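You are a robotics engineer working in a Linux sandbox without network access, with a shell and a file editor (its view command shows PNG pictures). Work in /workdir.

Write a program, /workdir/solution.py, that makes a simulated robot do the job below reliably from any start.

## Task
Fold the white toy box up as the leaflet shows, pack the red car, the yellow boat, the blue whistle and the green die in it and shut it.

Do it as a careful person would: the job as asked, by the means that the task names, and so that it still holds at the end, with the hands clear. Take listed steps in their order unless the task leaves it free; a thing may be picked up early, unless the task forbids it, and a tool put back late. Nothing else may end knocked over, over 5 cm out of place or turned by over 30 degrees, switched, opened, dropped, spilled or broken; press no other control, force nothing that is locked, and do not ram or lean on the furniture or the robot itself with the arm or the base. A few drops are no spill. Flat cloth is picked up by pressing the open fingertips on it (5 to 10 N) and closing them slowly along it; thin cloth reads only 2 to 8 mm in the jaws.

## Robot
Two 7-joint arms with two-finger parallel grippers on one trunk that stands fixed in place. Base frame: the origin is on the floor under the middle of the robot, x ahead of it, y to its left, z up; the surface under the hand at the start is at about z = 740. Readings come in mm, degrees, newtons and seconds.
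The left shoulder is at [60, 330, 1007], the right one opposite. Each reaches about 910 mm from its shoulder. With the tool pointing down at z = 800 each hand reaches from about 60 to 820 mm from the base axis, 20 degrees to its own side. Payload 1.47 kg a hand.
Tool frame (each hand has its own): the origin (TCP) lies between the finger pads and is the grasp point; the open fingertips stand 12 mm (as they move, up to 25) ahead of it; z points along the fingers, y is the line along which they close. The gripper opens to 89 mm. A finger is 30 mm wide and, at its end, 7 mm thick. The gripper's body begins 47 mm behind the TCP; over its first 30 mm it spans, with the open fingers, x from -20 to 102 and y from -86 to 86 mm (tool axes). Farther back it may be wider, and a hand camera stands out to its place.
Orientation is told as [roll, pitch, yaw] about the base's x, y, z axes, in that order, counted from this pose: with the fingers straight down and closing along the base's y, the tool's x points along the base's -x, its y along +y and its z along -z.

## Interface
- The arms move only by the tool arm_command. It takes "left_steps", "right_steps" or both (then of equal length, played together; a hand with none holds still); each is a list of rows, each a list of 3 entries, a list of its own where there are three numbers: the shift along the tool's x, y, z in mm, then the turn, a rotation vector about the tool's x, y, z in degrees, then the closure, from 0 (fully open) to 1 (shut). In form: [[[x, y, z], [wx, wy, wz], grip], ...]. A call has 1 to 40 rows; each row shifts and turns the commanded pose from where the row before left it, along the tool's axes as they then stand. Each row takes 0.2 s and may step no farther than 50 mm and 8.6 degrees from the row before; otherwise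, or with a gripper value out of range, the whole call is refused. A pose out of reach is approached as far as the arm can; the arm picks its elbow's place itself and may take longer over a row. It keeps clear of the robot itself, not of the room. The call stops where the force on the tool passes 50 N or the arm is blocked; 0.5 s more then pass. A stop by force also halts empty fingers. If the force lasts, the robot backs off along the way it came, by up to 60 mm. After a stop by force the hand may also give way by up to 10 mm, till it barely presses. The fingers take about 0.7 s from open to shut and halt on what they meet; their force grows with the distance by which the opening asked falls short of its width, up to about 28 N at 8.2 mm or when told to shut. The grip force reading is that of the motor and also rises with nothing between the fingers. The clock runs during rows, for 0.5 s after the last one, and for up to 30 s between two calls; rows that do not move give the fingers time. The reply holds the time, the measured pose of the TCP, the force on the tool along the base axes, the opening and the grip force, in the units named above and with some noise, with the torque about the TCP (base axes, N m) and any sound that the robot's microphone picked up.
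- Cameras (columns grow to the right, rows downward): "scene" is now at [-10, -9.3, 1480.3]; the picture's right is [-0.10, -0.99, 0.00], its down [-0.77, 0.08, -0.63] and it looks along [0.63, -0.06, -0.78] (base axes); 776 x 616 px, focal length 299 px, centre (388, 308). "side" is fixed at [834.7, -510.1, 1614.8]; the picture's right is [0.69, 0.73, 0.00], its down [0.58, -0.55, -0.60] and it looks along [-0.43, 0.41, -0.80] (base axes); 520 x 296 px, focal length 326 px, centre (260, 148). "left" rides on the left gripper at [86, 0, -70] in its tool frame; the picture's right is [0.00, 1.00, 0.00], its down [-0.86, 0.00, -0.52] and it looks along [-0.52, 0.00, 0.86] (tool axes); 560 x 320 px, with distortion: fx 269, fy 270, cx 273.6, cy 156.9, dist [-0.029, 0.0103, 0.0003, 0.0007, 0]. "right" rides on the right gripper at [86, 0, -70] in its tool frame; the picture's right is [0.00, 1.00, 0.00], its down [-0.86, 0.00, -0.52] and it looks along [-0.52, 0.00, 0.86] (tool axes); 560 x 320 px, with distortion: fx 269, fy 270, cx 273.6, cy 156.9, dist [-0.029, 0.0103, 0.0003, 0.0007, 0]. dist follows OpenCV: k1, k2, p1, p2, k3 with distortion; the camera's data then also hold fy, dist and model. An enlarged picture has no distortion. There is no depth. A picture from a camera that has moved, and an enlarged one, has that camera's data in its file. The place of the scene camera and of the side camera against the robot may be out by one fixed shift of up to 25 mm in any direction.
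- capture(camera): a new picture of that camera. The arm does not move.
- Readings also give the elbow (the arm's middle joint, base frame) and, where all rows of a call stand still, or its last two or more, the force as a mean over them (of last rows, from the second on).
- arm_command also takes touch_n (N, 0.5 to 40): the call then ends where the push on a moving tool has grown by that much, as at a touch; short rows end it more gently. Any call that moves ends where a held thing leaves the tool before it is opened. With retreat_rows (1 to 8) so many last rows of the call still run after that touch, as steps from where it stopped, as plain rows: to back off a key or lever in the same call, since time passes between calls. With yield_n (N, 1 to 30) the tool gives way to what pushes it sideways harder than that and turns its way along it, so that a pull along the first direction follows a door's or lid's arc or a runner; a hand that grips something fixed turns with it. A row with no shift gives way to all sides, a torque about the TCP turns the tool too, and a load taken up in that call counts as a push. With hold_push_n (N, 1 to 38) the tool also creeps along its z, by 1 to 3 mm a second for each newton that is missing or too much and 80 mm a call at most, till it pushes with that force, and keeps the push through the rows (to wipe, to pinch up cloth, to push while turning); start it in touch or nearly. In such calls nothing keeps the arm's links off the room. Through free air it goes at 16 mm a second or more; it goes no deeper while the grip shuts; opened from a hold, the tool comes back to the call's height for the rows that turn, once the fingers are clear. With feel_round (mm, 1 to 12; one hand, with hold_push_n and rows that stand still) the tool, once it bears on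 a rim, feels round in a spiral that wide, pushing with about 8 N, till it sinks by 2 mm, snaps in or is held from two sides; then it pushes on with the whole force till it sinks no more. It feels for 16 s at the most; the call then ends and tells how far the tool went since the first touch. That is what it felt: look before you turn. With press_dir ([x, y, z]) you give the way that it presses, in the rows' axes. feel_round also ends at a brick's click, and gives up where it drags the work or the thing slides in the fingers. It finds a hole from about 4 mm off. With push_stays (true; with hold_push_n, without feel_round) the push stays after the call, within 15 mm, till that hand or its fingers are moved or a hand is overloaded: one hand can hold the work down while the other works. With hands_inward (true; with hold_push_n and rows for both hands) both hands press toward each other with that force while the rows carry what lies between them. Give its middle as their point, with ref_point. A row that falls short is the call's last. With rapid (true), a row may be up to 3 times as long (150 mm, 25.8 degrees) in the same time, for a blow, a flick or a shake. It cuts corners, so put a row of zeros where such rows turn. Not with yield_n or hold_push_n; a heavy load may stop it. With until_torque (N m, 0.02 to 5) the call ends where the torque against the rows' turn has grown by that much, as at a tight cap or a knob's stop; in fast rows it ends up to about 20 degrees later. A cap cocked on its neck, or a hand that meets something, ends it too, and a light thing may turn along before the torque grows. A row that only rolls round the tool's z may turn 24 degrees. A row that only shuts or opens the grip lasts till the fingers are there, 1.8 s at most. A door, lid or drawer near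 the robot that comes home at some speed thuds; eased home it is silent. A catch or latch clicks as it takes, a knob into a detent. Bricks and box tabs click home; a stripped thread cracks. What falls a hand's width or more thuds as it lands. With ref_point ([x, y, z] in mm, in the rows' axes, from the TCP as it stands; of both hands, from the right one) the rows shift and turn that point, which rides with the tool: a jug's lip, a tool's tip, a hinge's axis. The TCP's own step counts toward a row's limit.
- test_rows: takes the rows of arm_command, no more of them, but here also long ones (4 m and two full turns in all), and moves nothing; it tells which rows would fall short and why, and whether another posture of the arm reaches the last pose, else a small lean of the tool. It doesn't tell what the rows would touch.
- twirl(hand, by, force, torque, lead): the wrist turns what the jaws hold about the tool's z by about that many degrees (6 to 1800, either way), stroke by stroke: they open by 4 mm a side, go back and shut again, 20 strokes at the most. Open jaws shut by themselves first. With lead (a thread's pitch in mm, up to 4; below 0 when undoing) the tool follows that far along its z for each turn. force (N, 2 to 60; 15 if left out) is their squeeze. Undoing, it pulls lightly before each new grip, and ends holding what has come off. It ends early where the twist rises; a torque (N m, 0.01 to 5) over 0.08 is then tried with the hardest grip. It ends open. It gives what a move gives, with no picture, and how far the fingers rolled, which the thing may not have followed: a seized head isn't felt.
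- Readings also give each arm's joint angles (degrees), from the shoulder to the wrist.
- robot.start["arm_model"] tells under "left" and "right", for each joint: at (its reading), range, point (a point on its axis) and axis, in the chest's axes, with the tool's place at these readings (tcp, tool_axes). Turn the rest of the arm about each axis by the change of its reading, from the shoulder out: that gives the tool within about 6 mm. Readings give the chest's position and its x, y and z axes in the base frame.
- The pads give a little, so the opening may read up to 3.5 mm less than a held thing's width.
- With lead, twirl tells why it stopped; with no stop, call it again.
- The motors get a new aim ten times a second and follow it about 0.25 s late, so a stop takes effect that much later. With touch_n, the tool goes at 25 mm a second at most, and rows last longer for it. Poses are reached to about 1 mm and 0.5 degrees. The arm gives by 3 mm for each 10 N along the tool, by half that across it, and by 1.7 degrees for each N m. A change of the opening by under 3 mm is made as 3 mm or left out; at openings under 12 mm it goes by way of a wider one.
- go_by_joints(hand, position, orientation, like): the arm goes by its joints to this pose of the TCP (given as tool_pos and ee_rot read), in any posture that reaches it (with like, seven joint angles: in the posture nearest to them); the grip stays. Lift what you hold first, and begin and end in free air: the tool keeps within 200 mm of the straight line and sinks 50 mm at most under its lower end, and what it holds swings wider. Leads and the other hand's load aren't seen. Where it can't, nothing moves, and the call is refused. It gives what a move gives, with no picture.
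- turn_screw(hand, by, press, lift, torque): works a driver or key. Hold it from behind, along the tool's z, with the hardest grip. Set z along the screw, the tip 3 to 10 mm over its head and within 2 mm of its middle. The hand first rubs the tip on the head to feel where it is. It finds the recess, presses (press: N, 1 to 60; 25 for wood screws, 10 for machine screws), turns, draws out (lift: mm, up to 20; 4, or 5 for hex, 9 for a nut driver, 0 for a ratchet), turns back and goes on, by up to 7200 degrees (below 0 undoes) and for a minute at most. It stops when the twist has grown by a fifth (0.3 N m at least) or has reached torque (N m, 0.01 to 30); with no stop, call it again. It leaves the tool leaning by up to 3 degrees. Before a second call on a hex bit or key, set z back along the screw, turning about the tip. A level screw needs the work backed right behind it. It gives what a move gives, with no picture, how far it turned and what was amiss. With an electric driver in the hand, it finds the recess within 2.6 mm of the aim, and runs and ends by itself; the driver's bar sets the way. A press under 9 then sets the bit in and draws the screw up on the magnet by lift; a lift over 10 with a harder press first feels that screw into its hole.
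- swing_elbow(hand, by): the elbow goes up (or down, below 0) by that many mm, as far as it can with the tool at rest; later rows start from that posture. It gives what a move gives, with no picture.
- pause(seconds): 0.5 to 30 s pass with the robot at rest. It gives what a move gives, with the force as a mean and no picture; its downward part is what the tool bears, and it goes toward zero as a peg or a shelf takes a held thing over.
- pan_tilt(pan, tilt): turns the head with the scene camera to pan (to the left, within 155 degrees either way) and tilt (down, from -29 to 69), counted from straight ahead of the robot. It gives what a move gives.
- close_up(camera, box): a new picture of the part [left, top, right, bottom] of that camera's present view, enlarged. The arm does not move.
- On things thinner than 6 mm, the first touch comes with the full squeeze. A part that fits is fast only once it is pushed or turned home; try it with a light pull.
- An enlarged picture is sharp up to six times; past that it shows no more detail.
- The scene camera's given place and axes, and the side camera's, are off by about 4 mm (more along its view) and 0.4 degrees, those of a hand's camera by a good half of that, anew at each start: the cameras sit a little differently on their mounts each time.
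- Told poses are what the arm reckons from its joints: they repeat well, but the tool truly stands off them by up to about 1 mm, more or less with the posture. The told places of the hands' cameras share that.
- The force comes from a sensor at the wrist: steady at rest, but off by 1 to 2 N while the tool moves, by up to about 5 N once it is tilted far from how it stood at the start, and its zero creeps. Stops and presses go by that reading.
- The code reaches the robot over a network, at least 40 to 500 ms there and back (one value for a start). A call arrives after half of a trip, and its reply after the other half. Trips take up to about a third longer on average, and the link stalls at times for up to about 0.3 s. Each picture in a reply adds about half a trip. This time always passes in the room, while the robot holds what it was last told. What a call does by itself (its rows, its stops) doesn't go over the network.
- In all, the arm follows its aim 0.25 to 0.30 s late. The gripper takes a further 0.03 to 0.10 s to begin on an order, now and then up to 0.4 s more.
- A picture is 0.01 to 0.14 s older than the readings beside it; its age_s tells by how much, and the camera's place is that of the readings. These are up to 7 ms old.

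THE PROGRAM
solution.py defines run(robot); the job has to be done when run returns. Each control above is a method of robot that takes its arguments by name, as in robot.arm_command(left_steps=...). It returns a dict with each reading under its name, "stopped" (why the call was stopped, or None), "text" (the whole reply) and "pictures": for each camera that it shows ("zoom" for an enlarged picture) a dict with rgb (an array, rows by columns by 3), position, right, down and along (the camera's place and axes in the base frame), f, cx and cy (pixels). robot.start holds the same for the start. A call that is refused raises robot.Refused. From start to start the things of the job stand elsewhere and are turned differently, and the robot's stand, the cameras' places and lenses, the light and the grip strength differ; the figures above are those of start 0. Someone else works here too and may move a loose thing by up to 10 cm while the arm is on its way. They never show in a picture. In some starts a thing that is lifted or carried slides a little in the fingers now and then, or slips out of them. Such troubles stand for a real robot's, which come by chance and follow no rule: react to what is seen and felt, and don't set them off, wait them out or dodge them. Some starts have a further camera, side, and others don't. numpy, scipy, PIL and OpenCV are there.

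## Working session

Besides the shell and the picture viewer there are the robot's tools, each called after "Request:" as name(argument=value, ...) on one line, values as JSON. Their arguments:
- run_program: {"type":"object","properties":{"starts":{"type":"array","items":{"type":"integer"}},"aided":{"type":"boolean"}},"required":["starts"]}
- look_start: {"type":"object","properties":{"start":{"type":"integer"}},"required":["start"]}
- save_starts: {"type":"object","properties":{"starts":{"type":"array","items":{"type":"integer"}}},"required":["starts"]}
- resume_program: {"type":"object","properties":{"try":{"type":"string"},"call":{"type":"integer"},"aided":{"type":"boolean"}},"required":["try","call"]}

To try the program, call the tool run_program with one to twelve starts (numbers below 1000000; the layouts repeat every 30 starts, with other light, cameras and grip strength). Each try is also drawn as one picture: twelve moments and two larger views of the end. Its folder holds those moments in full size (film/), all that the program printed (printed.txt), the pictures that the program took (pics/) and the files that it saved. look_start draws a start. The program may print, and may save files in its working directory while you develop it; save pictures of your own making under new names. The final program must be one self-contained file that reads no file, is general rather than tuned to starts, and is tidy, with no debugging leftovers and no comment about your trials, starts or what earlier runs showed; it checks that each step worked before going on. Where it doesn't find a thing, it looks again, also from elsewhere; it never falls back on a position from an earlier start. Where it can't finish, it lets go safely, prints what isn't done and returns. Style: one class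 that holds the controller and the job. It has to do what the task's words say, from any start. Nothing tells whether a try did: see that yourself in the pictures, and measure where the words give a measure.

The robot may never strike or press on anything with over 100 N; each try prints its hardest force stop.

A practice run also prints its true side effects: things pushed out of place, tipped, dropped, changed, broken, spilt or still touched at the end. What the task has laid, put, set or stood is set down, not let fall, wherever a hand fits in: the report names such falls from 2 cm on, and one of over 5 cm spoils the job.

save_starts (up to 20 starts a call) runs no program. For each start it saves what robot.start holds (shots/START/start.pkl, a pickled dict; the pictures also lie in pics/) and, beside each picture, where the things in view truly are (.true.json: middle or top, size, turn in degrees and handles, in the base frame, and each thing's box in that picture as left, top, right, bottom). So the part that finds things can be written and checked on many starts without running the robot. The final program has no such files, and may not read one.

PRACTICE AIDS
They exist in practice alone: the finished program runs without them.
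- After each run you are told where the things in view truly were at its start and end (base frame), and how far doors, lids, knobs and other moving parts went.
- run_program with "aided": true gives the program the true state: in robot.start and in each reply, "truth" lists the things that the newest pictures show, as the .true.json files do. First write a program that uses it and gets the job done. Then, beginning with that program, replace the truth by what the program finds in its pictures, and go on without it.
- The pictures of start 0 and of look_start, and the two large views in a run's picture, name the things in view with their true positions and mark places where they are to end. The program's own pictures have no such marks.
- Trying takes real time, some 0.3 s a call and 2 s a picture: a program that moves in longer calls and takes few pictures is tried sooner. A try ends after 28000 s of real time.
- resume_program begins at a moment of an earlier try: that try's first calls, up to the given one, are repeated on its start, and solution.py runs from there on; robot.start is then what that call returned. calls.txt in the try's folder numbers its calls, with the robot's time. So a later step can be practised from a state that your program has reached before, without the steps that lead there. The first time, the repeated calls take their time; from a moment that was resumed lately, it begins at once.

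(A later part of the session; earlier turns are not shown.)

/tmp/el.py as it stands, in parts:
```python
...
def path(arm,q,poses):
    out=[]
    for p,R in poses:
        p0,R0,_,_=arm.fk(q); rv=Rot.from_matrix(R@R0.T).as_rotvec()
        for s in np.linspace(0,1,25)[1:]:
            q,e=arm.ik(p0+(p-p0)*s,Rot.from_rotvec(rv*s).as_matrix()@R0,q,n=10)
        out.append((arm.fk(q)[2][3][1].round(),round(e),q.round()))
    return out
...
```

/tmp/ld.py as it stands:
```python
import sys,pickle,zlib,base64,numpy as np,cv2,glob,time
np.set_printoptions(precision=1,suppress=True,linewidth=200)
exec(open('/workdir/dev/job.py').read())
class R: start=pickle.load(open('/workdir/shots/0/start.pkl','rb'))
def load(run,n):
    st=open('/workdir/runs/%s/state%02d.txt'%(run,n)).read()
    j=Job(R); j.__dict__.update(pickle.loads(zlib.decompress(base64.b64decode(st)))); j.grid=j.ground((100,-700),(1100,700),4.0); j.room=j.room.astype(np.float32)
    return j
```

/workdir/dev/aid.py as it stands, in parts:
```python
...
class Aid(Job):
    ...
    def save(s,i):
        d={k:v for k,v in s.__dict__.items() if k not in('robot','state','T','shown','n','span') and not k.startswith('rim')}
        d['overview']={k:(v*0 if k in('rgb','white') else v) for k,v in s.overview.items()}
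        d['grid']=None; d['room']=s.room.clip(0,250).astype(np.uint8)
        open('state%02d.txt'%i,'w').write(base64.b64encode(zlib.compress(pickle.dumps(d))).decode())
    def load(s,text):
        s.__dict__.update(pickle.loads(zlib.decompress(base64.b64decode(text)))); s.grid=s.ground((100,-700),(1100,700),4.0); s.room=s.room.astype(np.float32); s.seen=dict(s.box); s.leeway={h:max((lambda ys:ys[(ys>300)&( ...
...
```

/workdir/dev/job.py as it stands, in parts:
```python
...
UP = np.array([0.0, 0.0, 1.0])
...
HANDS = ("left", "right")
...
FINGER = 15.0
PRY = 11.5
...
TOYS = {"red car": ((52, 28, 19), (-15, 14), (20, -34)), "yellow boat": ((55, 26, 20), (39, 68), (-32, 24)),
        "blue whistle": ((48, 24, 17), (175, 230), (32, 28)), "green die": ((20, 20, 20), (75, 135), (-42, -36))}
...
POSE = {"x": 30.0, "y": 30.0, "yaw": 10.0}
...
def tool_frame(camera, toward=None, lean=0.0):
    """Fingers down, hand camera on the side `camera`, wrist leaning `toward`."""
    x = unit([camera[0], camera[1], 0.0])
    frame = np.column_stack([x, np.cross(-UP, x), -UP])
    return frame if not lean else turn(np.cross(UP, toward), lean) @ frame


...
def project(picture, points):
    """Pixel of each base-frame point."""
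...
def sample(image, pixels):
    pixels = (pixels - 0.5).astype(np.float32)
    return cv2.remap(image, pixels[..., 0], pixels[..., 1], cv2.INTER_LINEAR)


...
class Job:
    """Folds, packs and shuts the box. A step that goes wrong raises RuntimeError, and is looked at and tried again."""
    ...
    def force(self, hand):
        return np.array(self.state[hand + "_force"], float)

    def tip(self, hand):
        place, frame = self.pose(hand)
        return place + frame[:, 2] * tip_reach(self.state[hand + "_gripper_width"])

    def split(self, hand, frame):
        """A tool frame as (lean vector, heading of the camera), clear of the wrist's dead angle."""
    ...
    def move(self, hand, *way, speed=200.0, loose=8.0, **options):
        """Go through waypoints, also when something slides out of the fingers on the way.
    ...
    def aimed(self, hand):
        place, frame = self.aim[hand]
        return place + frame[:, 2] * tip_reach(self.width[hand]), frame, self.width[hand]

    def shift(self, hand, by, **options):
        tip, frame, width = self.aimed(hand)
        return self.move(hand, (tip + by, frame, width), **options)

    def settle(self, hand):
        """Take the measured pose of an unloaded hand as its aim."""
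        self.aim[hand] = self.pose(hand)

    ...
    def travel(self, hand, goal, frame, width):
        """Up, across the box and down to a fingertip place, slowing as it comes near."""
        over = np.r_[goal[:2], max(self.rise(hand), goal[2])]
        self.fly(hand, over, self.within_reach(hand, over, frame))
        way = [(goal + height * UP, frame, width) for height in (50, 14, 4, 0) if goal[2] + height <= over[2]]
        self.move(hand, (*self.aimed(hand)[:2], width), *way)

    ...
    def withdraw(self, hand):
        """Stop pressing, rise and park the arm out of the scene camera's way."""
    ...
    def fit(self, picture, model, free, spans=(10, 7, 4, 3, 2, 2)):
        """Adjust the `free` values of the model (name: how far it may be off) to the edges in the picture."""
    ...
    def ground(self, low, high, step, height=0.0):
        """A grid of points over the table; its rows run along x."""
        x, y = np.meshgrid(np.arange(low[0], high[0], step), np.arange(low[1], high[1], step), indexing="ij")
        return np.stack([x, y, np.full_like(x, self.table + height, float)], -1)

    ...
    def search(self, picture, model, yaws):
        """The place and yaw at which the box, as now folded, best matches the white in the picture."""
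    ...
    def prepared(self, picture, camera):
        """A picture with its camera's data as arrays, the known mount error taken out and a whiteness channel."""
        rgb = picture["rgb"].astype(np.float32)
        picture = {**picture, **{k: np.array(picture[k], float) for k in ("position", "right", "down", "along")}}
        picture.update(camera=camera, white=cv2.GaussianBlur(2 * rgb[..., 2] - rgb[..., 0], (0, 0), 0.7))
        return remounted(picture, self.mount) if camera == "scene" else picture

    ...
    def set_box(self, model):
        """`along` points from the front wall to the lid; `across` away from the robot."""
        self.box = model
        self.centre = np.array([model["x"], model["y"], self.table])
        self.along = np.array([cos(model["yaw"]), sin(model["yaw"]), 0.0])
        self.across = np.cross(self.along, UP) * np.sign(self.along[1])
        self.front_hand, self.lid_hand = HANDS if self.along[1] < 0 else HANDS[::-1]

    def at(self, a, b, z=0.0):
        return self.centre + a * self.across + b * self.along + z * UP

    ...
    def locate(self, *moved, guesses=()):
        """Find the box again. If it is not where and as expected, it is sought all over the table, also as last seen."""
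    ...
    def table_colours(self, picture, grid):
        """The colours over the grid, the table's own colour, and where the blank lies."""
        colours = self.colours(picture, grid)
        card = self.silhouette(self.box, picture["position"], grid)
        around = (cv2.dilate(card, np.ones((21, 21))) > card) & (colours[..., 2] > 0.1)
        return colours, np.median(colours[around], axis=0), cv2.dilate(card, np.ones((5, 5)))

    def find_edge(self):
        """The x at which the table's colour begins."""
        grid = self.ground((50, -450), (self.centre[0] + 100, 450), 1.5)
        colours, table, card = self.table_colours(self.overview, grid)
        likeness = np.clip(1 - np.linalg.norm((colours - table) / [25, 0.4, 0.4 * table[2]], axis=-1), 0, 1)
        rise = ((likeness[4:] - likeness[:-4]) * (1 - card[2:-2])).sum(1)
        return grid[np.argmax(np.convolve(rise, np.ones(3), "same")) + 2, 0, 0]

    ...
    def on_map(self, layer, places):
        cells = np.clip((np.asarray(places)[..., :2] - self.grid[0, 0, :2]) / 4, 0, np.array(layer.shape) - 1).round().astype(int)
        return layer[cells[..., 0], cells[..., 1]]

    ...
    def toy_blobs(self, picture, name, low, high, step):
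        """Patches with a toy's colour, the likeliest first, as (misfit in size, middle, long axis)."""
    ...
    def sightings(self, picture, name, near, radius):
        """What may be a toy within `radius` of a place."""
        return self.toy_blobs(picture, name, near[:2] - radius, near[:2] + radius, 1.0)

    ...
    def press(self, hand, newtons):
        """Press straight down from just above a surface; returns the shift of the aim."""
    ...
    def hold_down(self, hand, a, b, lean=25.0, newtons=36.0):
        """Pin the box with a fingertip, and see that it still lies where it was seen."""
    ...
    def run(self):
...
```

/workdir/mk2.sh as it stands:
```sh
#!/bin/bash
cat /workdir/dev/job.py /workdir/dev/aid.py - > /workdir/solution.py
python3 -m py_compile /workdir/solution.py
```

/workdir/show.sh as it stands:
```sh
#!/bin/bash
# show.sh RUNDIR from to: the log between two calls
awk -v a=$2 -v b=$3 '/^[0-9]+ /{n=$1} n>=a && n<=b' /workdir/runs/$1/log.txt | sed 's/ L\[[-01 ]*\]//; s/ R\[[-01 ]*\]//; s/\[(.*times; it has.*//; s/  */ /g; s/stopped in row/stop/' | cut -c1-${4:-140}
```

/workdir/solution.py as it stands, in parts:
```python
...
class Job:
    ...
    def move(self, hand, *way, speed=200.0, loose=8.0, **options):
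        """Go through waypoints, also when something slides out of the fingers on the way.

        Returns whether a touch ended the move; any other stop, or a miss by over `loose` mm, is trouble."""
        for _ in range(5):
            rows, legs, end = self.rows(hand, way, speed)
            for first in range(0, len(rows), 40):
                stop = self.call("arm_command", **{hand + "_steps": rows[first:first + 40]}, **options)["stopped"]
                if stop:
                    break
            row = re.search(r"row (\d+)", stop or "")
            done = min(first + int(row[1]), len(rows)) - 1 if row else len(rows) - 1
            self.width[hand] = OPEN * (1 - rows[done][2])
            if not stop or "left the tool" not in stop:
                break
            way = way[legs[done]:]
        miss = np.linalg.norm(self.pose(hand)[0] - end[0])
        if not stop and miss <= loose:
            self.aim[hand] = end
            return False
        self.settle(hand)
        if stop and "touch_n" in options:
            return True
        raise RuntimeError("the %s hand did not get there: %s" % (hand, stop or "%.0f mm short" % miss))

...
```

```bash
cd /workdir; for r in 066 067 068 069 071 072; do echo == $r; sed -n '/^def body/,$p' runs/${r}_start13/solution.py | cut -c1-170 | head -24; done 2>/dev/null | head -120; sed -n 60,125p runs/084_start133/calls.txt | tr '\n' ';' | sed 's/arm_command/a/g' | cut -c1-1200
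```

```text
== 066
def body(j):
    j.load(STATES[min(STATES,key=lambda c:abs(c-j.state['clock']))])
    for h in HANDS: j.settle(h)
    j.play(16,16)
== 067
def body(j):
    j.load(STATES[min(STATES,key=lambda c:abs(c-j.state['clock']))])
    for h in HANDS: j.settle(h)
    j.play(16,16)
== 068
def body(j):
    j.load(STATES[min(STATES,key=lambda c:abs(c-j.state['clock']))])
    for h in HANDS: j.settle(h)
    j.play(16,16)
== 069
def body(j):
    j.load(STATES[min(STATES,key=lambda c:abs(c-j.state['clock']))])
    for h in HANDS: j.settle(h)
    j.play(16,16)
== 071
def body(j):
    j.load(STATES[min(STATES,key=lambda c:abs(c-j.state['clock']))])
    for h in HANDS: j.settle(h)
    j.play(16,16)
== 072
def body(j):
    j.load(STATE)
    for h in HANDS: j.settle(h)
    j.locate()
    hand='right'; inward=j.across; frame=tool_frame(j.across)
    start=j.at(-86,20)-inward*(52.3+FINGER+14)+3*UP
    j.travel(hand,start,frame,0.0)
    for speed,relief in [(30,0),(4,0),(30,1),(4,1)]:
        for k in range(3):
            print('TRIAL',speed,relief)
            try:
                idle=j.force(hand); j.press(hand,3)
                for _ in range(4):
                    f=j.force(hand)-idle
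                    j.shift(hand,inward*2.5+relief*0.25*(f[2]-1)*UP,speed=speed,loose=40)
            except Trouble as t: print('STOP',str(t)[-150:-100])
            j.settle(hand); j.shift(hand,5*UP); j.move(hand,(start,frame,0.0))
60 84.9 s go_by_joints;61 85.1 s capture;62 85.5 s close_up;63 85.8 s capture;64 86.2 s close_up;65 86.5 s capture;66 86.8 s close_up;67 87.1 s capture;68 87.5 s close_up;69 89.5 s go_by_joints;70 91.4 s a;71 91.6 s capture;72 93.5 s a;73 95.4 s a;74 96.8 s a;75 98.9 s a;76 101.1 s a;77 102.3 s a;78 103.7 s a;79 104.9 s a;80 106.5 s go_by_joints;81 106.8 s capture;82 107.2 s close_up;83 107.5 s close_up;84 112.2 s go_by_joints;85 114.5 s a;86 116.5 s a;87 117.4 s a;88 117.6 s close_up;89 119.8 s go_by_joints;90 122.3 s a;91 123.4 s a;92 124.9 s a;93 126.0 s a;94 127.6 s a;95 129.0 s a;96 130.3 s a;97 132.3 s go_by_joints;98 133.8 s a;99 135.8 s go_by_joints;100 136.1 s close_up;101 140.7 s go_by_joints;102 142.8 s a;103 144.5 s a;104 145.5 s a;105 145.8 s close_up;106 147.9 s go_by_joints;107 150.4 s a;108 151.5 s a;109 152.5 s a;110 153.4 s a;111 154.7 s a;112 156.0 s a;113 157.4 s a;114 158.5 s a;115 159.4 s a;116 161.1 s a;117 162.6 s a;118 164.1 s a;119 165.8 s a;120 167.0 s a;121 167.9 s a;122 168.8 s a;123 170.2 s a;124 171.6 s a;125 172.9 s a;
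```

```bash
cd /workdir; ./show.sh 079_start73 80 86 110 | head -12; { echo "STATE='$(cat runs/079_start73/state01.txt)'"; cat <<'E'
def body(j):
    j.load(STATE); j.grips=[]
    for h in HANDS: j.settle(h)
    j.locate()
    j.hold_down('left',50,-40)
    hand='right'; inward=j.across; frame=tool_frame(j.across)
    for h in (0.4,0.9,None):
        for k in range(5):
            start=j.at(-86,20+3*k)-inward*(52.3+FINGER+4)+3*UP
            print('TRIAL',h)
            try:
                if 'left' not in j.pressed or j.force('left')[2]<20:
                    j.withdraw('left'); j.hold_down('left',50,-40)
                j.travel(hand,start,frame,0.0) if (h,k)==(0.4,0) else j.move(hand,(start+4*UP,frame,0.0),(start,frame,0.0),speed=80)
                idle=j.force(hand); j.press(hand,3)
                if h: j.shift(hand,UP*(j.tip(hand)[2]+h-j.aimed(hand)[0][2]),speed=30)
                for _ in range(12):
                    f=j.force(hand)-idle
                    missing=PRY+f@inward
                    if missing<1: break
                    j.shift(hand,inward*min(0.3*missing+0.4,2.5)+0.2*max(f[2]-3,0)*UP,speed=6,loose=40)
                print('END',_,f)
            except RuntimeError as t: print('STOP',str(t)[:60])
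            j.settle(hand); j.shift(hand,5*UP-4*inward)
E
} | ./mk2.sh
```

```text
80 103s go_by_joints l[ 105.4 -331. 280.3] w32.0 e338 
 TOY 82 scene green die misfit 0.30 [536. 270.8] err[ 0. -0.2 89.6]
 SEE 83 scene 0.99 [415.9 -33.3 290.2] err[-0.1 0.7 0.2] 
84 108s go_by_joints l[ 49.9 -39.6 139.3] w32.0 e302 
85 110s l[ 49.9 -40.6 8.8] w0.0 e282 
86 112s l[ 50.8 -40.9 2. ] w0.0 e288 L[-3 2 27] 
```

Request:
resume_program(try="079_start73", call=83, aided=true)

```text
start 73: the program ran to its end; ended at 297 s after 162 calls; force stops 0; side effects: order box is still touched; picture: runs/085_start73/film.png
truly, at the start (base frame, mm): white toy box middle [416.0, -34.0, 741.0], turned -160.0 degrees; red car middle [420.0, 374.0, 749.0], turned -160.0 degrees; white toy box inside top [416.0, -35.0, 742.0], turned -160.0 degrees; yellow boat middle [664.0, -239.0, 750.0], turned -44.0 degrees; blue whistle middle [324.0, -376.0, 748.0], turned -75.0 degrees; green die middle [499.0, 242.0, 750.0], turned -19.0 degrees; white toy box inner wall middle [363.0, 111.0, 741.0], turned to -0.0 degrees (shut 90.0, open 0.0); white toy box left front ear middle [487.0, 97.0, 741.0], turned to -0.0 degrees (shut 90.0, open 0.0); white toy box wall top middle [373.0, 85.0, 741.0], turned to -0.0 degrees (shut 90.0, open 0.0); white toy box front wall middle [382.0, 58.0, 741.0], turned to -0.0 degrees (shut 90.0, open 0.0); white toy box back wall middle [450.0, -127.0, 741.0], turned to -0.0 degrees (shut 90.0, open 0.0); white toy box lid middle [482.0, -215.0, 741.0], turned to 0.0 degrees (shut 90.0, open 0.0); white toy box right back ear middle [345.0, -164.0, 741.0], turned to 0.0 degrees (shut 90.0, open 0.0); white toy box right lid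 wing middle [387.0, -254.0, 741.0], turned to 0.0 degrees (shut 90.0, open 0.0); white toy box left side middle [521.0, 4.0, 741.0], turned to -0.0 degrees (shut 90.0, open 0.0); white toy box left back ear middle [554.0, -88.0, 741.0], turned to 0.0 degrees (shut 90.0, open 0.0)
truly, at the end (base frame, mm): white toy box middle [419.0, -34.0, 741.0], turned -160.0 degrees; red car middle [420.0, 374.0, 749.0], turned -160.0 degrees; white toy box inside top [419.0, -35.0, 742.0], turned -160.0 degrees; yellow boat middle [676.0, -279.0, 750.0], turned -44.0 degrees; blue whistle middle [324.0, -376.0, 748.0], turned -75.0 degrees; green die middle [536.0, 271.0, 750.0], turned -18.0 degrees; white toy box right side middle [314.0, -73.0, 741.0], turned to 0.8 degrees (shut 90.0, open 0.0); white toy box front wall middle [385.0, 58.0, 741.0], turned to 0.0 degrees (shut 90.0, open 0.0); white toy box left front ear middle [489.0, 98.0, 741.0], turned to 0.1 degrees (shut 90.0, open 0.0); white toy box right back ear middle [348.0, -164.0, 741.0], turned to 0.1 degrees (shut 90.0, open 0.0); white toy box left side middle [524.0, 5.0, 741.0], turned to 0.1 degrees (shut 90.0, open 0.0); white toy box wall top middle [375.0, 85.0, 741.0], turned to -0.0 degrees (shut 90.0, open 0.0); white toy box inner wall middle [365.0, 111.0, 741.0], turned to -0.0 degrees (shut 90.0, open 0.0); white toy box right front ear middle [280.0, 20.0, 741.0], turned to 0.1 degrees (shut 90.0, open 0.0); white toy box back wall middle [453.0, -126.0, 741.0], turned to 0.0 degrees (shut 90.0, open 0.0); white toy box left back ear middle [557.0, -87.0, 741.0], turned to 0.1 degrees (shut 90.0, open 0.0)
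truly, parts that move: white toy box inner wall turns from 90 (shut) to 0 (open) degrees: -0 at the start, -0 to -0 on the way, -0 at the end; white toy box left front ear turns from 90 (shut) to 0 (open) degrees: -0 at the start, -0 to 0.1 on the way, 0.1 at the end; white toy box wall top turns from 90 (shut) to 0 (open) degrees: -0 at the start, -0 to -0 on the way, -0 at the end; white toy box front wall turns from 90 (shut) to 0 (open) degrees: -0 at the start, -0 to -0 on the way, 0 at the end; white toy box back wall turns from 90 (shut) to 0 (open) degrees: -0 at the start, -0 to 0.1 on the way, 0 at the end; white toy box lid turns from 90 (shut) to 0 (open) degrees: 0 at the start, 0 to 0 on the way, -0 at the end; white toy box right back ear turns from 90 (shut) to 0 (open) degrees: 0 at the start, 0 to 0.2 on the way, 0.1 at the end; white toy box right lid wing turns from 90 (shut) to 0 (open) degrees: 0 at the start, 0 to 0 on the way, 0 at the end
162 297s r[-149.6   32.7    5.2] w0.0 e272 L[-1  0 36] R[0 1 1]    
ANGLES Rs=0.8 Ls=0.1 fw=0.0 top=-0.0 in=-0.0 bw=0.0 lid=-0.0 flap=0.0 Rw=0.0 Lfe=0.1 Rfe=0.1 Lbe=0.1 Rbe=0.1
```

```bash
cd /workdir; sed -n '/TRIAL/,$p' runs/085_start73/log.txt | python3 -c "
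import sys,re
o=''
for l in sys.stdin:
    if l.startswith('TRIAL'): o+='\n'+l.strip()[6:]+': '
    m=re.match(r'\d+ \S+ r\[ *(\S+) +(\S+) +([-\d.]+) *\].*R\[ *(\S+) +(\S+) +([-\d]+)\]',l)
    if m: o+='%.1f/%s(%s,%s) '%(float(m[1])+153,m[3],m[4],m[6])
print(o)"
```

```text
0.4: -4.0/3.(0,0) -4.4/0.1(-1,4) -4.3/0.5(0,0) -2.5/0.5(0,0) 0.3/0.2(-2,0) 0.4/0.1(-7,5) 0.5/0.2(-8,3) 0.6/0.1(-10,4) 2.2/6.1(0,0) 
0.4: 0.8/3.8(0,0) 0.4/0.(0,1) 0.4/0.(0,3) -0.2/1.3(0,0) 0.7/0.8(-3,1) 0.8/0.2(-7,2) 1.0/0.1(-10,6) 2.3/6.7(0,0) 
0.4: 0.8/3.9(1,0) 2.1/1.5(-2,6) 2.1/1.5(-2,6) 1.7/1.7(0,1) 1.4/2.8(0,0) 3.9/3.3(0,0) 6.7/2.9(0,1) 8.8/3.(0,0) 11.3/3.6(0,0) 13.9/3.5(0,0) 16.0/3.7(0,0) 18.1/3.6(0,0) 21.1/2.9(0,0) 23.6/3.3(0,0) 25.8/3.7(0,0) 28.0/3.2(0,0) 30.3/3.3(0,0) 26.7/8.6(0,0) 
0.4: -4.1/3.4(0,0) -4.1/0.(0,2) -4.7/0.8(0,0) -1.6/0.5(0,0) 0.5/0.8(0,0) 1.1/0.3(-3,0) 1.2/0.1(-8,2) 1.3/0.1(-14,13) 2.8/6.1(0,0) 
0.4: 0.7/3.8(0,0) 0.9/0.3(0,2) 0.5/1.4(0,0) 1.3/0.9(-3,0) 1.5/0.(-8,2) 1.7/0.(-11,5) 2.8/6.(0,0) 
0.9: 1.1/4.9(0,0) 0.3/0.9(0,0) 0.0/0.4(0,2) 0.4/3.4(0,0) 2.5/2.4(0,0) 5.3/2.9(0,0) 7.2/2.9(0,0) 9.7/3.(0,0) 11.8/3.1(0,0) 14.5/2.4(0,0) 16.7/2.9(0,0) 18.7/3.4(0,0) 21.9/2.7(0,0) 23.9/3.(0,0) 26.3/3.1(0,0) 28.7/3.1(0,0) 25.3/8.2(0,0) 
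0.9: -4.7/2.8(0,0) -3.8/0.(-1,5) -4.4/1.2(0,0) -2.6/1.3(0,0) 0.3/1.4(0,0) 1.7/1.3(-2,0) 1.6/0.1(-8,7) 1.7/0.1(-8,3) 1.8/0.2(-11,5) 2.0/6.4(-2,0) 
0.9: 1.2/4.1(0,0) 0.5/0.8(0,0) 1.2/0.2(1,2) 0.7/2.4(0,0) 2.8/2.7(0,0) 6.0/2.2(0,0) 7.9/2.7(0,0) 10.0/2.9(0,0) 12.9/2.6(0,0) 14.5/2.8(0,0) 17.1/3.1(0,0) 19.8/3.3(0,0) 21.8/2.9(0,0) 24.4/2.8(0,0) 27.1/3.4(0,0) 29.4/2.6(0,0) 25.5/7.3(0,0) 
0.9: -3.9/3.3(0,0) -4.2/0.2(0,4) -4.7/1.3(0,0) -1.6/1.7(0,0) 0.3/1.5(0,0) 2.0/1.4(-1,0) 2.0/0.3(-7,2) 2.2/0.2(-11,4) 3.8/6.4(0,0) 
0.9: 0.0/4.3(0,0) 0.0/0.2(0,1) 0.2/0.1(-3,5) 0.0/2.3(0,0) 2.4/1.9(-1,1) 5.1/2.3(0,0) 7.2/2.3(-1,0) 9.2/2.4(0,0) 11.8/2.8(0,0) 13.9/2.2(0,0) 16.8/2.3(0,0) 19.1/2.4(-1,0) 21.5/2.8(-1,0) 23.8/2.4(-1,0) 26.1/2.7(0,0) 28.6/2.(0,0) 24.8/7.(0,0) 
None: -4.2/3.4(0,0) -4.1/0.2(-2,5) -1.3/-0.1(-1,3) 0.1/0.4(0,0) 2.0/0.(-2,1) 2.1/0.1(-9,8) 2.2/0.1(-13,14) 2.3/5.9(0,0) 
None: -0.2/3.8(0,0) 0.0/0.(-1,3) 2.0/0.4(-1,0) 2.1/0.1(-4,3) 2.1/0.1(-11,12) 3.2/4.9(0,0) 
None: 0.1/2.7(0,0) -0.1/-0.1(-4,9) 0.5/0.5(0,0) 0.4/0.4(0,3) 2.2/0.1(-2,5) 2.1/0.(-7,6) 2.2/0.(-11,11) 2.3/4.8(-2,0) 
None: 0.2/3.1(0,0) -0.2/0.2(-1,4) 2.1/0.(-2,5) 2.1/-0.1(-7,5) 2.2/-0.1(-11,9) 2.9/5.3(0,0) 
None: 0.0/3.7(0,0) 0.4/0.1(-1,3) 2.3/0.2(-2,4) 2.3/0.2(-4,4) 2.3/0.1(-14,14) 3.4/5.2(0,1) 
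```

```bash
cd /workdir; grep -h -o "limit at [0-9]* N" runs/0[6-8]*/log.txt runs/08*/printed.txt | sort | uniq -c; grep -h -o "('hardest[^)]*)" runs/0[6-8]*_start{13,73,103,57}/log.txt 2>/dev/null | sort | uniq -c | sort -rn | head -8 | cut -c1-200; for f in runs/0[78]*/log.txt; do awk -v f=$f '/STEP 1 /{on=1} /STEP 2 /{on=0} on&&/SEE .* scene/&&!d{print f,$0; d=1}' $f; done | sed 's/runs\///; s/\/log.txt *SEE [0-9]* scene [0-9.]* \[/ /' | awk '$2<520{print $1,$2}' | sort -k2 -n | tr '\n' ';'
```

```text
     19 limit at 50 N
      1 limit at 54 N
      2 limit at 56 N
      1 limit at 57 N
      1 limit at 58 N
      2 limit at 62 N
      2 limit at 63 N
      2 limit at 64 N
      2 limit at 65 N
      1 limit at 66 N
079_start73 415.9;073_start43 417.1;083_start103 417.5;082_start103 418.;083_start57 450.7;082_start57 451.2;083_start99 498.5;082_start99 498.6;073_start39 499.;078_start39 499.;079_start69 500.1;
```

```bash
cd /workdir; cat /tmp/m2.py | head -30; ls runs/084_start132/pics/*.png | sed 's/.*\///; s/.png//' | sort -n | tail -48 | tr '\n' ' '; echo; ls runs/084_start132/pics/*.png | sed 's/.*\///; s/.png//' | sort -n | head -50 | tr '\n' ' '; grep -l "missed the" runs/07[3-9]*/log.txt runs/08[0-3]*/log.txt | head -20;  grep -h "missed the" runs/07[3-9]*/log.txt | sort | uniq -c
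```

```text
import sys,glob,re
from PIL import Image, ImageDraw
items=[a.split(':') for a in sys.argv[2:]]
W,H=388,308; cols=4
im=Image.new('RGB',(cols*W,((len(items)-1)//cols+1)*H))
num=lambda f:int(re.findall(r'fit(\d+)',f)[0])
for i,(st,c) in enumerate(items):
    z=sorted(glob.glob('/workdir/runs/%s_start%s/fit*.jpg'%(sys.argv[1],st)),key=num)
    f=([f for f in z if num(f)>int(c)] or z[-1:])[0]
    p=Image.open(f).resize((W,H)); ImageDraw.Draw(p).text((4,4),st+' '+f.split('/')[-1],fill=(255,0,0)); im.paste(p,(i%cols*W,i//cols*H))
im.save('/tmp/o.png')
493_scene 494_zoom 497_right 505_zoom 506_scene 507_zoom 508_zoom 509_scene 510_zoom 513_right 523_zoom 524_scene 525_zoom 526_zoom 527_scene 528_zoom 529_zoom 530_zoom 531_scene 532_zoom 533_zoom 536_right 540_right 544_left 548_left 559_zoom 560_scene 561_zoom 562_zoom 565_left 567_zoom 568_zoom 569_scene 570_zoom 571_zoom 572_scene 573_zoom 574_zoom 575_scene 576_zoom 577_zoom 578_scene 579_zoom 580_zoom 583_left 587_right 589_zoom 611_zoom 
000_left 000_right 000_scene 000_side 004_scene 005_zoom 016_zoom 021_left 026_left 033_right 038_right 041_zoom 042_zoom 043_scene 044_scene 045_zoom 046_scene 047_zoom 048_scene 049_zoom 050_scene 051_zoom 052_scene 053_zoom 054_scene 055_zoom 056_scene 057_zoom 058_scene 059_zoom 060_scene 061_zoom 064_left 077_scene 078_zoom 079_zoom 082_left 085_zoom 091_zoom 097_zoom 104_zoom 138_zoom 139_zoom 140_scene 141_zoom 142_scene 143_zoom 144_scene 145_zoom 146_scene runs/073_start14/log.txt
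runs/073_start49/log.txt
runs/078_start46/log.txt
runs/079_start73/log.txt
runs/082_start52/log.txt
runs/082_start56/log.txt
runs/082_start57/log.txt
runs/083_start107/log.txt
runs/083_start50/log.txt
runs/083_start99/log.txt
      2 Trying again: the fingers missed the blue whistle
      7 Trying again: the fingers missed the red car
      2 Trying again: the fingers missed the yellow boat
```

```bash
cd /workdir; python3 - <<'E'
from PIL import Image, ImageDraw
d='/workdir/runs/084_start132/pics/'
names=['532_zoom','533_zoom','536_right','540_right','544_left','548_left','559_zoom','562_zoom']
names=['507_zoom','510_zoom','513_right','525_zoom','528_zoom','533_zoom','536_right','540_right']
im=Image.new('RGB',(4*330,2*230))
for i,n in enumerate(names):
    p=Image.open(d+n+'.png').resize((330,230)); ImageDraw.Draw(p).text((4,4),n,fill=(255,0,0)); im.paste(p,(i%4*330,i//4*230))
im.save('/tmp/o.png')
E
sed -n 485,545p runs/084_start132/calls.txt | tr '\n' ';' | sed 's/arm_command/a/g; s/ s / /g' | cut -c1-1100; echo; for r in 073_start14 073_start49 078_start46 079_start73; do echo == $r; grep -B7 -A12 "missed the" runs/$r/log.txt | grep -E "TOY|missed" | cut -c1-110 | head -5; done
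```

```text
485 885.4 close_up;486 888.2 go_by_joints;487 890.6 a;488 890.9 capture;489 893.0 go_by_joints;490 895.1 go_by_joints;491 896.4 a;492 896.6 capture;493 899.5 go_by_joints;494 902.4 go_by_joints;495 904.8 a;496 905.0 capture;497 907.3 go_by_joints;498 909.7 go_by_joints;499 912.5 a;500 912.7 capture;501 915.2 a;502 917.2 a;503 918.3 a;504 924.8 a;505 926.9 a;506 928.1 a;507 929.6 a;508 931.3 a;509 934.5 go_by_joints;510 934.8 close_up;511 936.3 capture;512 936.6 close_up;513 937.0 close_up;514 939.7 go_by_joints;515 941.9 a;516 942.1 capture;517 944.2 go_by_joints;518 944.5 close_up;519 945.5 close_up;520 946.7 capture;521 947.0 close_up;522 947.5 close_up;523 948.4 capture;524 948.8 close_up;525 949.2 close_up;526 950.2 capture;527 950.5 close_up;528 950.9 close_up;529 951.9 capture;530 952.3 close_up;531 952.6 close_up;532 954.8 go_by_joints;533 956.0 a;534 956.2 capture;535 959.2 go_by_joints;536 961.3 go_by_joints;537 962.5 a;538 962.7 capture;539 964.8 go_by_joints;540 965.1 close_up;541 972.9 go_by_joints;542 975.2 a;543 976.6 a;544 977.7 a;545 979.9 go_by_joints;

== 073_start14
  TOY 50 scene blue whistle misfit 0.18 [ 523.4 -269.5] err[-4.6  5.5 -0.7]
  TOY 53 right blue whistle misfit 0.04 [ 521.6 -271.7] err[-6.4  3.3 16. ]
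Trying again: the fingers missed the blue whistle
  TOY 62 scene blue whistle misfit 0.22 [ 497.3 -330.1] err[-3.7  5.9 -0.3]
  TOY 64 scene green die misfit 0.23 [606.5 402.6] err[-1.5 -1.4 -3.8]
== 073_start49
  TOY 462 scene yellow boat misfit 0.38 [ 674.  -263.9] err[-4.   3.1 -1.3]
  TOY 465 right yellow boat misfit 0.13 [ 675.9 -267.6] err[-2.1 -0.6 -0. ]
Trying again: the fingers missed the yellow boat
  TOY 474 scene yellow boat misfit 0.38 [ 736.5 -216.4] err[-4.5  3.6 -1.4]
  TOY 477 scene yellow boat misfit 0.39 [ 736.2 -216.4] err[-4.8  3.6 -0.4]
== 078_start46
  TOY 48 scene yellow boat misfit 0.32 [ 515.6 -317.7] err[-5.4  4.3 -2.6]
  TOY 51 right yellow boat misfit 0.11 [ 518.  -319.7] err[-3.   2.3 -0.4]
Trying again: the fingers missed the yellow boat
  TOY 60 scene yellow boat misfit 0.64 [ 478.8 -324.5] err[-5.2  0.5  2. ]
  TOY 62 scene yellow boat misfit 0.62 [ 479.  -324.7] err[-5.   0.3 -5.8]
== 079_start73
  TOY 325 scene blue whistle misfit 0.15 [ 326.1 -370.1] err[ 2.1  5.9 26.3]
  TOY 328 right blue whistle misfit 0.11 [ 324.9 -370.7] err[ 0.9  5.3 26.5]
Trying again: the fingers missed the blue whistle
  TOY 337 scene blue whistle misfit 0.14 [ 287.  -287.5] err[ 2.   5.5 26. ]
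  TOY 339 scene blue whistle misfit 0.13 [ 287.  -287.4] err[ 2.   5.6 26.2]
```

View /tmp/o.png

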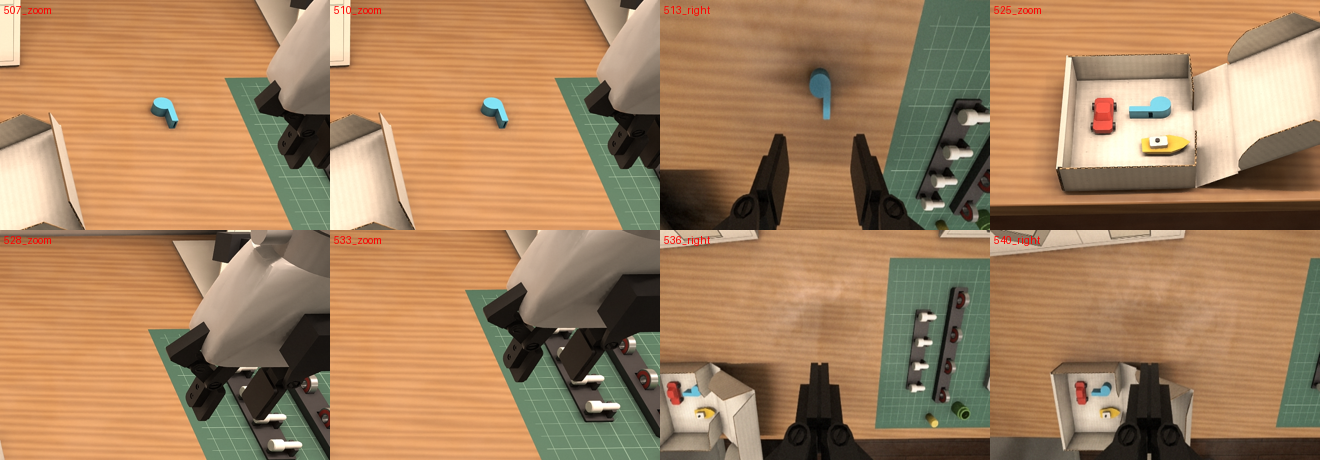

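```bash
cd /workdir; python3 - <<'E'
from PIL import Image, ImageDraw
d='/workdir/runs/084_start132/pics/'
im=Image.new('RGB',(776+2*380,616))
im.paste(Image.open(d+'527_scene.png'),(0,0))
for i,n in enumerate(['528_zoom','532_zoom','548_left','561_zoom']):
    p=Image.open(d+n+'.png').resize((380,308)); ImageDraw.Draw(p).text((4,4),n,fill=(255,0,0)); im.paste(p,(776+i%2*380,i//2*308))
im.save('/tmp/o.png')
E
cat runs/080_start25/printed.txt runs/080_start29/printed.txt | cut -c1-120; for r in runs/080_* runs/084_*; do echo -n "$(basename $r):$(ls $r/pics/*_left.png $r/pics/*_right.png | wc -l) "; done
```

```text
Trying again: the hand camera does not show the green die
The box is folded, packed and shut.
Trying again: the toy slipped out
Trying again: the hand camera does not show the green die
The box is folded, packed and shut.
080_start20:17 080_start21:13 080_start22:13 080_start23:14 080_start24:12 080_start25:13 080_start26:12 080_start27:13 080_start28:13 080_start29:21 084_start130:19 084_start131:13 084_start132:19 084_start133:12 084_start134:11 084_start135:13 084_start136:13 084_start137:17 084_start138:11 084_start139:14 084_start140:15 084_start147:12 
```

View /tmp/o.png

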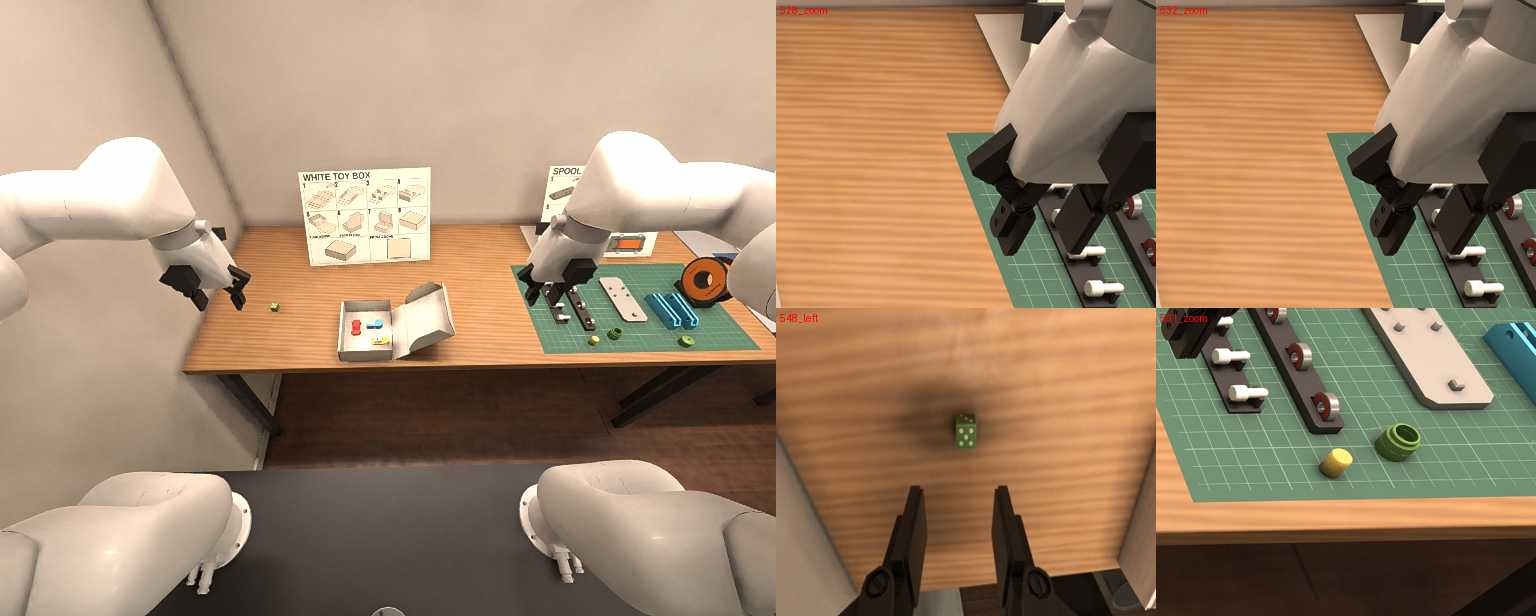

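```bash
cd /workdir; python3 - <<'E'
import re,glob,collections
c=collections.Counter()
for f in sorted(glob.glob('runs/07[3-9]*/log.txt')+glob.glob('runs/08[23]*/log.txt')):
    for l in open(f):
        m=re.match(r' +TOY (\d+) (\w+) (\w+ \w+) misfit ([\d.]+).*err\[ *(\S+) +(\S+)',l)
        if m:
            e=(float(m[5])**2+float(m[6])**2)**.5; mis=float(m[4])
            k='false' if e>40 and mis<.65 else 'poor' if mis>=.65 else 'ok'
            c[m[3],m[2]=='scene',k]+=1
            if k=='false': print(f[5:-8],m[1],m[2],m[3],mis,round(e),end=' | ')
print(); print(sorted(c.items()))
E
cat runs/084_start132/pics/527_scene.json | head -c 600; ls shots | tr '\n' ' '
```

```text
083_start57 431 left red car 0.49 41 | 
[(('blue whistle', False, 'ok'), 146), (('blue whistle', False, 'poor'), 3), (('blue whistle', True, 'ok'), 571), (('blue whistle', True, 'poor'), 1), (('green die', False, 'ok'), 150), (('green die', False, 'poor'), 16), (('green die', True, 'ok'), 632), (('green die', True, 'poor'), 6), (('red car', False, 'false'), 1), (('red car', False, 'ok'), 258), (('red car', False, 'poor'), 80), (('red car', True, 'ok'), 638), (('red car', True, 'poor'), 49), (('yellow boat', False, 'ok'), 215), (('yellow boat', False, 'poor'), 27), (('yellow boat', True, 'ok'), 650), (('yellow boat', True, 'poor'), 64)]
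{"position": [-9.5, -1.8, 1480.3], "right": [-0.019, -0.9998, 0.0], "down": [-0.7775, 0.0148, -0.6287], "along": [0.6286, -0.012, -0.7777], "f": 307.7, "cx": 388.0, "cy": 308.0, "age_s": 0.126}0 1 10 11 12 13 14 15 16 17 18 19 2 3 4 5 6 7 8 9 
```

```bash
cd /workdir; cat > /tmp/off.py <<'E'
# rebuild a Job's survey state offline from the pictures of an unaided run
import sys,json,os
exec(open('/tmp/ld.py').read())
from PIL import Image
def pic(j,f):
    d=json.load(open(f[:-4]+'.json')); d=dict(d); d['rgb']=np.array(Image.open(f).convert('RGB'))
    cam='scene' if f.endswith(('_zoom.png','_scene.png')) else f.split('_')[-1][:-4]
    return j.prepared(d,cam)
def files(run): return sorted(glob.glob('/workdir/runs/%s/pics/*.png'%run),key=lambda f:int(f.split('/')[-1].split('_')[0]))
def build(run):
    c='/tmp/st_%s.pkl'%run; j=Job(R); fs=files(run)
    j.behind_arms=lambda p,pts:np.zeros(pts.shape[:-1],bool)
    sc=[f for f in fs if f.endswith('_scene.png')]
    hands=[f for f in fs[4:] if f.endswith(('_left.png','_right.png'))][:4]
    n=lambda f:int(f.split('/')[-1].split('_')[0])
    ov=[f for f in sc if n(f)>n(hands[-1])][0]
    if os.path.exists(c): j.mount,box,j.gains=pickle.load(open(c,'rb')); j.set_box(box); j.overview=pic(j,ov)
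    else:
        o=pic(j,ov); m=j.search(o,j.box,range(0,360,3)); m=j.fit(o,m,{**POSE,'dz':20.},spans=(20,14,10,7,5))
        j.mount={'dz':m.pop('dz')}; j.set_box(m); j.overview=pic(j,ov)
        for p in [j.overview]+[pic(j,f) for f in hands]:
            floor=np.array([[j.at(a,b,2) for a in range(-70,71,10)] for b in range(-50,110,10)])
            j.gains[p['camera']]=1/np.percentile(sample(p['rgb'],project(p,floor)).reshape(-1,3),70,axis=0).astype(np.float32)
        pickle.dump((j.mount,j.box,j.gains),open(c,'wb'))
    j.edge=j.find_edge()
    return j,[f for f in fs if n(f)>=n(ov)]
E
cat > /tmp/t1.py <<'E'
exec(open('/tmp/off.py').read())
j,fs=build('084_start132')
print(j.box['x'],j.box['y'],j.edge,j.gains['scene']*255)
p=pic(j,[f for f in fs if '527_' in f][0])
hsv=cv2.cvtColor(p['rgb']*j.gains['scene'],cv2.COLOR_RGB2HSV)
print(hsv[301:314,268:282,0].round().astype(int)); print((hsv[303:312:2,268:282,1]*100).round().astype(int))
print('mat',np.median(hsv[330:345,560:575].reshape(-1,3),0)*[1,100,100],'table',np.median(hsv[330:345,460:500].reshape(-1,3),0)*[1,100,100])
for b in j.toy_blobs(p,'green die',(j.edge-10,-650),(1000,650),2.0)[:8]: print('%.2f'%b[0],b[1])
E
python3 /tmp/t1.py
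```

```text
524.7304494373618 48.82772896607218 384.5 [1. 1. 1.]
[[27 27 28 28 28 29 29 29 29 29 29 28 28 28]
 [27 27 28 31 35 38 38 37 36 34 31 28 27 28]
 [27 27 31 39 49 54 55 54 50 44 35 29 27 27]
 [27 29 37 50 63 68 68 64 60 56 41 31 28 27]
 [28 31 40 57 70 73 72 73 73 64 45 33 28 27]
 [28 33 44 60 70 76 75 60 74 65 46 34 29 27]
 [29 33 45 62 73 77 75 75 73 63 47 33 29 27]
 [28 31 38 52 64 71 71 71 68 59 44 33 28 27]
 [27 28 32 39 47 56 59 60 58 52 40 31 28 27]
 [27 27 28 31 35 41 43 44 46 42 35 29 27 27]
 [28 28 27 28 30 32 32 33 34 33 30 28 27 27]
 [28 28 27 27 28 28 28 28 28 27 27 27 27 28]
 [27 27 27 27 27 27 26 27 27 27 26 27 27 27]]
[[59 58 57 54 38 32 46 45 42 49 58 58 60 61]
 [57 56 55 46 44 31 31 43 42 56 77 49 54 56]
 [54 51 51 35 37 40 34 34 48 64 51 61 52 55]
 [58 56 48 87 86 84 69 62 72 59 67 52 57 61]
 [54 53 51 49 62 67 67 61 82 80 50 52 52 53]]
mat [118.1  20.8  58. ] table [27.1 52.3 95.3]
0.64 [ 459.7 -597.9  740. ]
0.65 [ 463.5 -640.5  740. ]
0.66 [ 652.4 -443.3  740. ]
0.87 [ 570.8 -638.9  740. ]
0.97 [ 617.9 -638.2  740. ]
1.15 [ 729.3 -445.5  740. ]
1.63 [ 411.6 -639.4  740. ]
1.69 [ 569.6 -479.2  740. ]
```

```bash
cd /workdir; cat > /tmp/t2.py <<'E'
exec(open('/tmp/off.py').read())
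from multiprocessing import Pool
def go(run):
    j,fs=build(run)
    j.grid=j.ground((100,-700),(1100,700),4.0)
    colours,table,card=j.table_colours(j.overview,j.grid)
    bare=(abs(colours-table)[...,:2]<[10,0.18]).all(-1)&(colours[...,2]>0.5*table[2])
    free=cv2.medianBlur(bare.astype(np.uint8),5)|card
    cl=cv2.morphologyEx(1-free,cv2.MORPH_OPEN,np.ones((15,15)))
    im=sample(j.overview['rgb'],project(j.overview,j.grid)).copy(); im[cl>0]=im[cl>0]*0.5+[0,0,110]
    out=[]
    for f in fs:
        if f.endswith('scene.png'): continue
        p=pic(j,f); mid=p['position']+p['along']*(740-p['position'][2])/p['along'][2]
        if f.endswith('zoom.png') and p['f']<1600: continue
        for name in TOYS:
            b=j.sightings(p,name,mid,60 if f.endswith('zoom.png') else 300)
            if b and b[0][0]<.65:
                c=j.on_map(cl,b[0][1]); cv2.circle(im,(int((b[0][1][1]+700)/4),int((b[0][1][0]-100)/4)),4,(255,0,0) if c else (255,255,255),1)
                if c: out.append('%s:%s%.2f(%d,%d)'%(f.split('/')[-1][:-4],name[0],b[0][0],*b[0][1][:2]))
    cv2.putText(im:=np.ascontiguousarray(im[:210][::-1,::-1]),run[4:],(4,14),0,.5,(255,255,0))
    return run,(j.gains['scene']*255).round(2),out,im
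runs=sorted(os.path.basename(r) for r in glob.glob('/workdir/runs/08[04]_*'))
res=Pool(6).map(go,runs)
for r,g,o,_ in res: print(r,g.tolist() if g.min()<1.01 else '',len(o),' '.join(o[:5]))
ims=[r[3] for r in res]+[res[0][3]*0]*(-len(res)%5)
Image.fromarray(np.vstack([np.hstack(ims[i:i+5]) for i in range(0,len(ims),5)])).save('/tmp/o.png')
E
time python3 /tmp/t2.py 2>&1 | cut -c1-220
```

```text
080_start20  0 
080_start21  0 
080_start22  0 
080_start23  1 491_right:r0.51(725,-588)
080_start24 [1.0, 1.0399999618530273, 1.0700000524520874] 0 
080_start25 [1.0, 1.0, 1.0] 0 
080_start26 [1.0, 1.0099999904632568, 1.090000033378601] 0 
080_start27  1 533_right:r0.53(551,-644)
080_start28 [1.0, 1.0199999809265137, 1.1200000047683716] 0 
080_start29 [1.0, 1.0, 1.0] 7 055_left:r0.17(787,460) 067_left:r0.17(787,460) 074_left:r0.16(787,460) 080_left:r0.01(785,461) 097_left:r0.15(797,462)
084_start130  0 
084_start131  1 474_right:g0.10(447,-602)
084_start132 [1.0, 1.0, 1.0] 1 497_right:y0.63(463,-605)
084_start133  0 
084_start134  0 
084_start135  0 
084_start136  0 
084_start137  0 
084_start138  0 
084_start139  1 100_right:g0.46(441,-609)
084_start140  0 
084_start147  0 
real	1m17.388s
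user	2m6.198s
sys	0m23.132s
```

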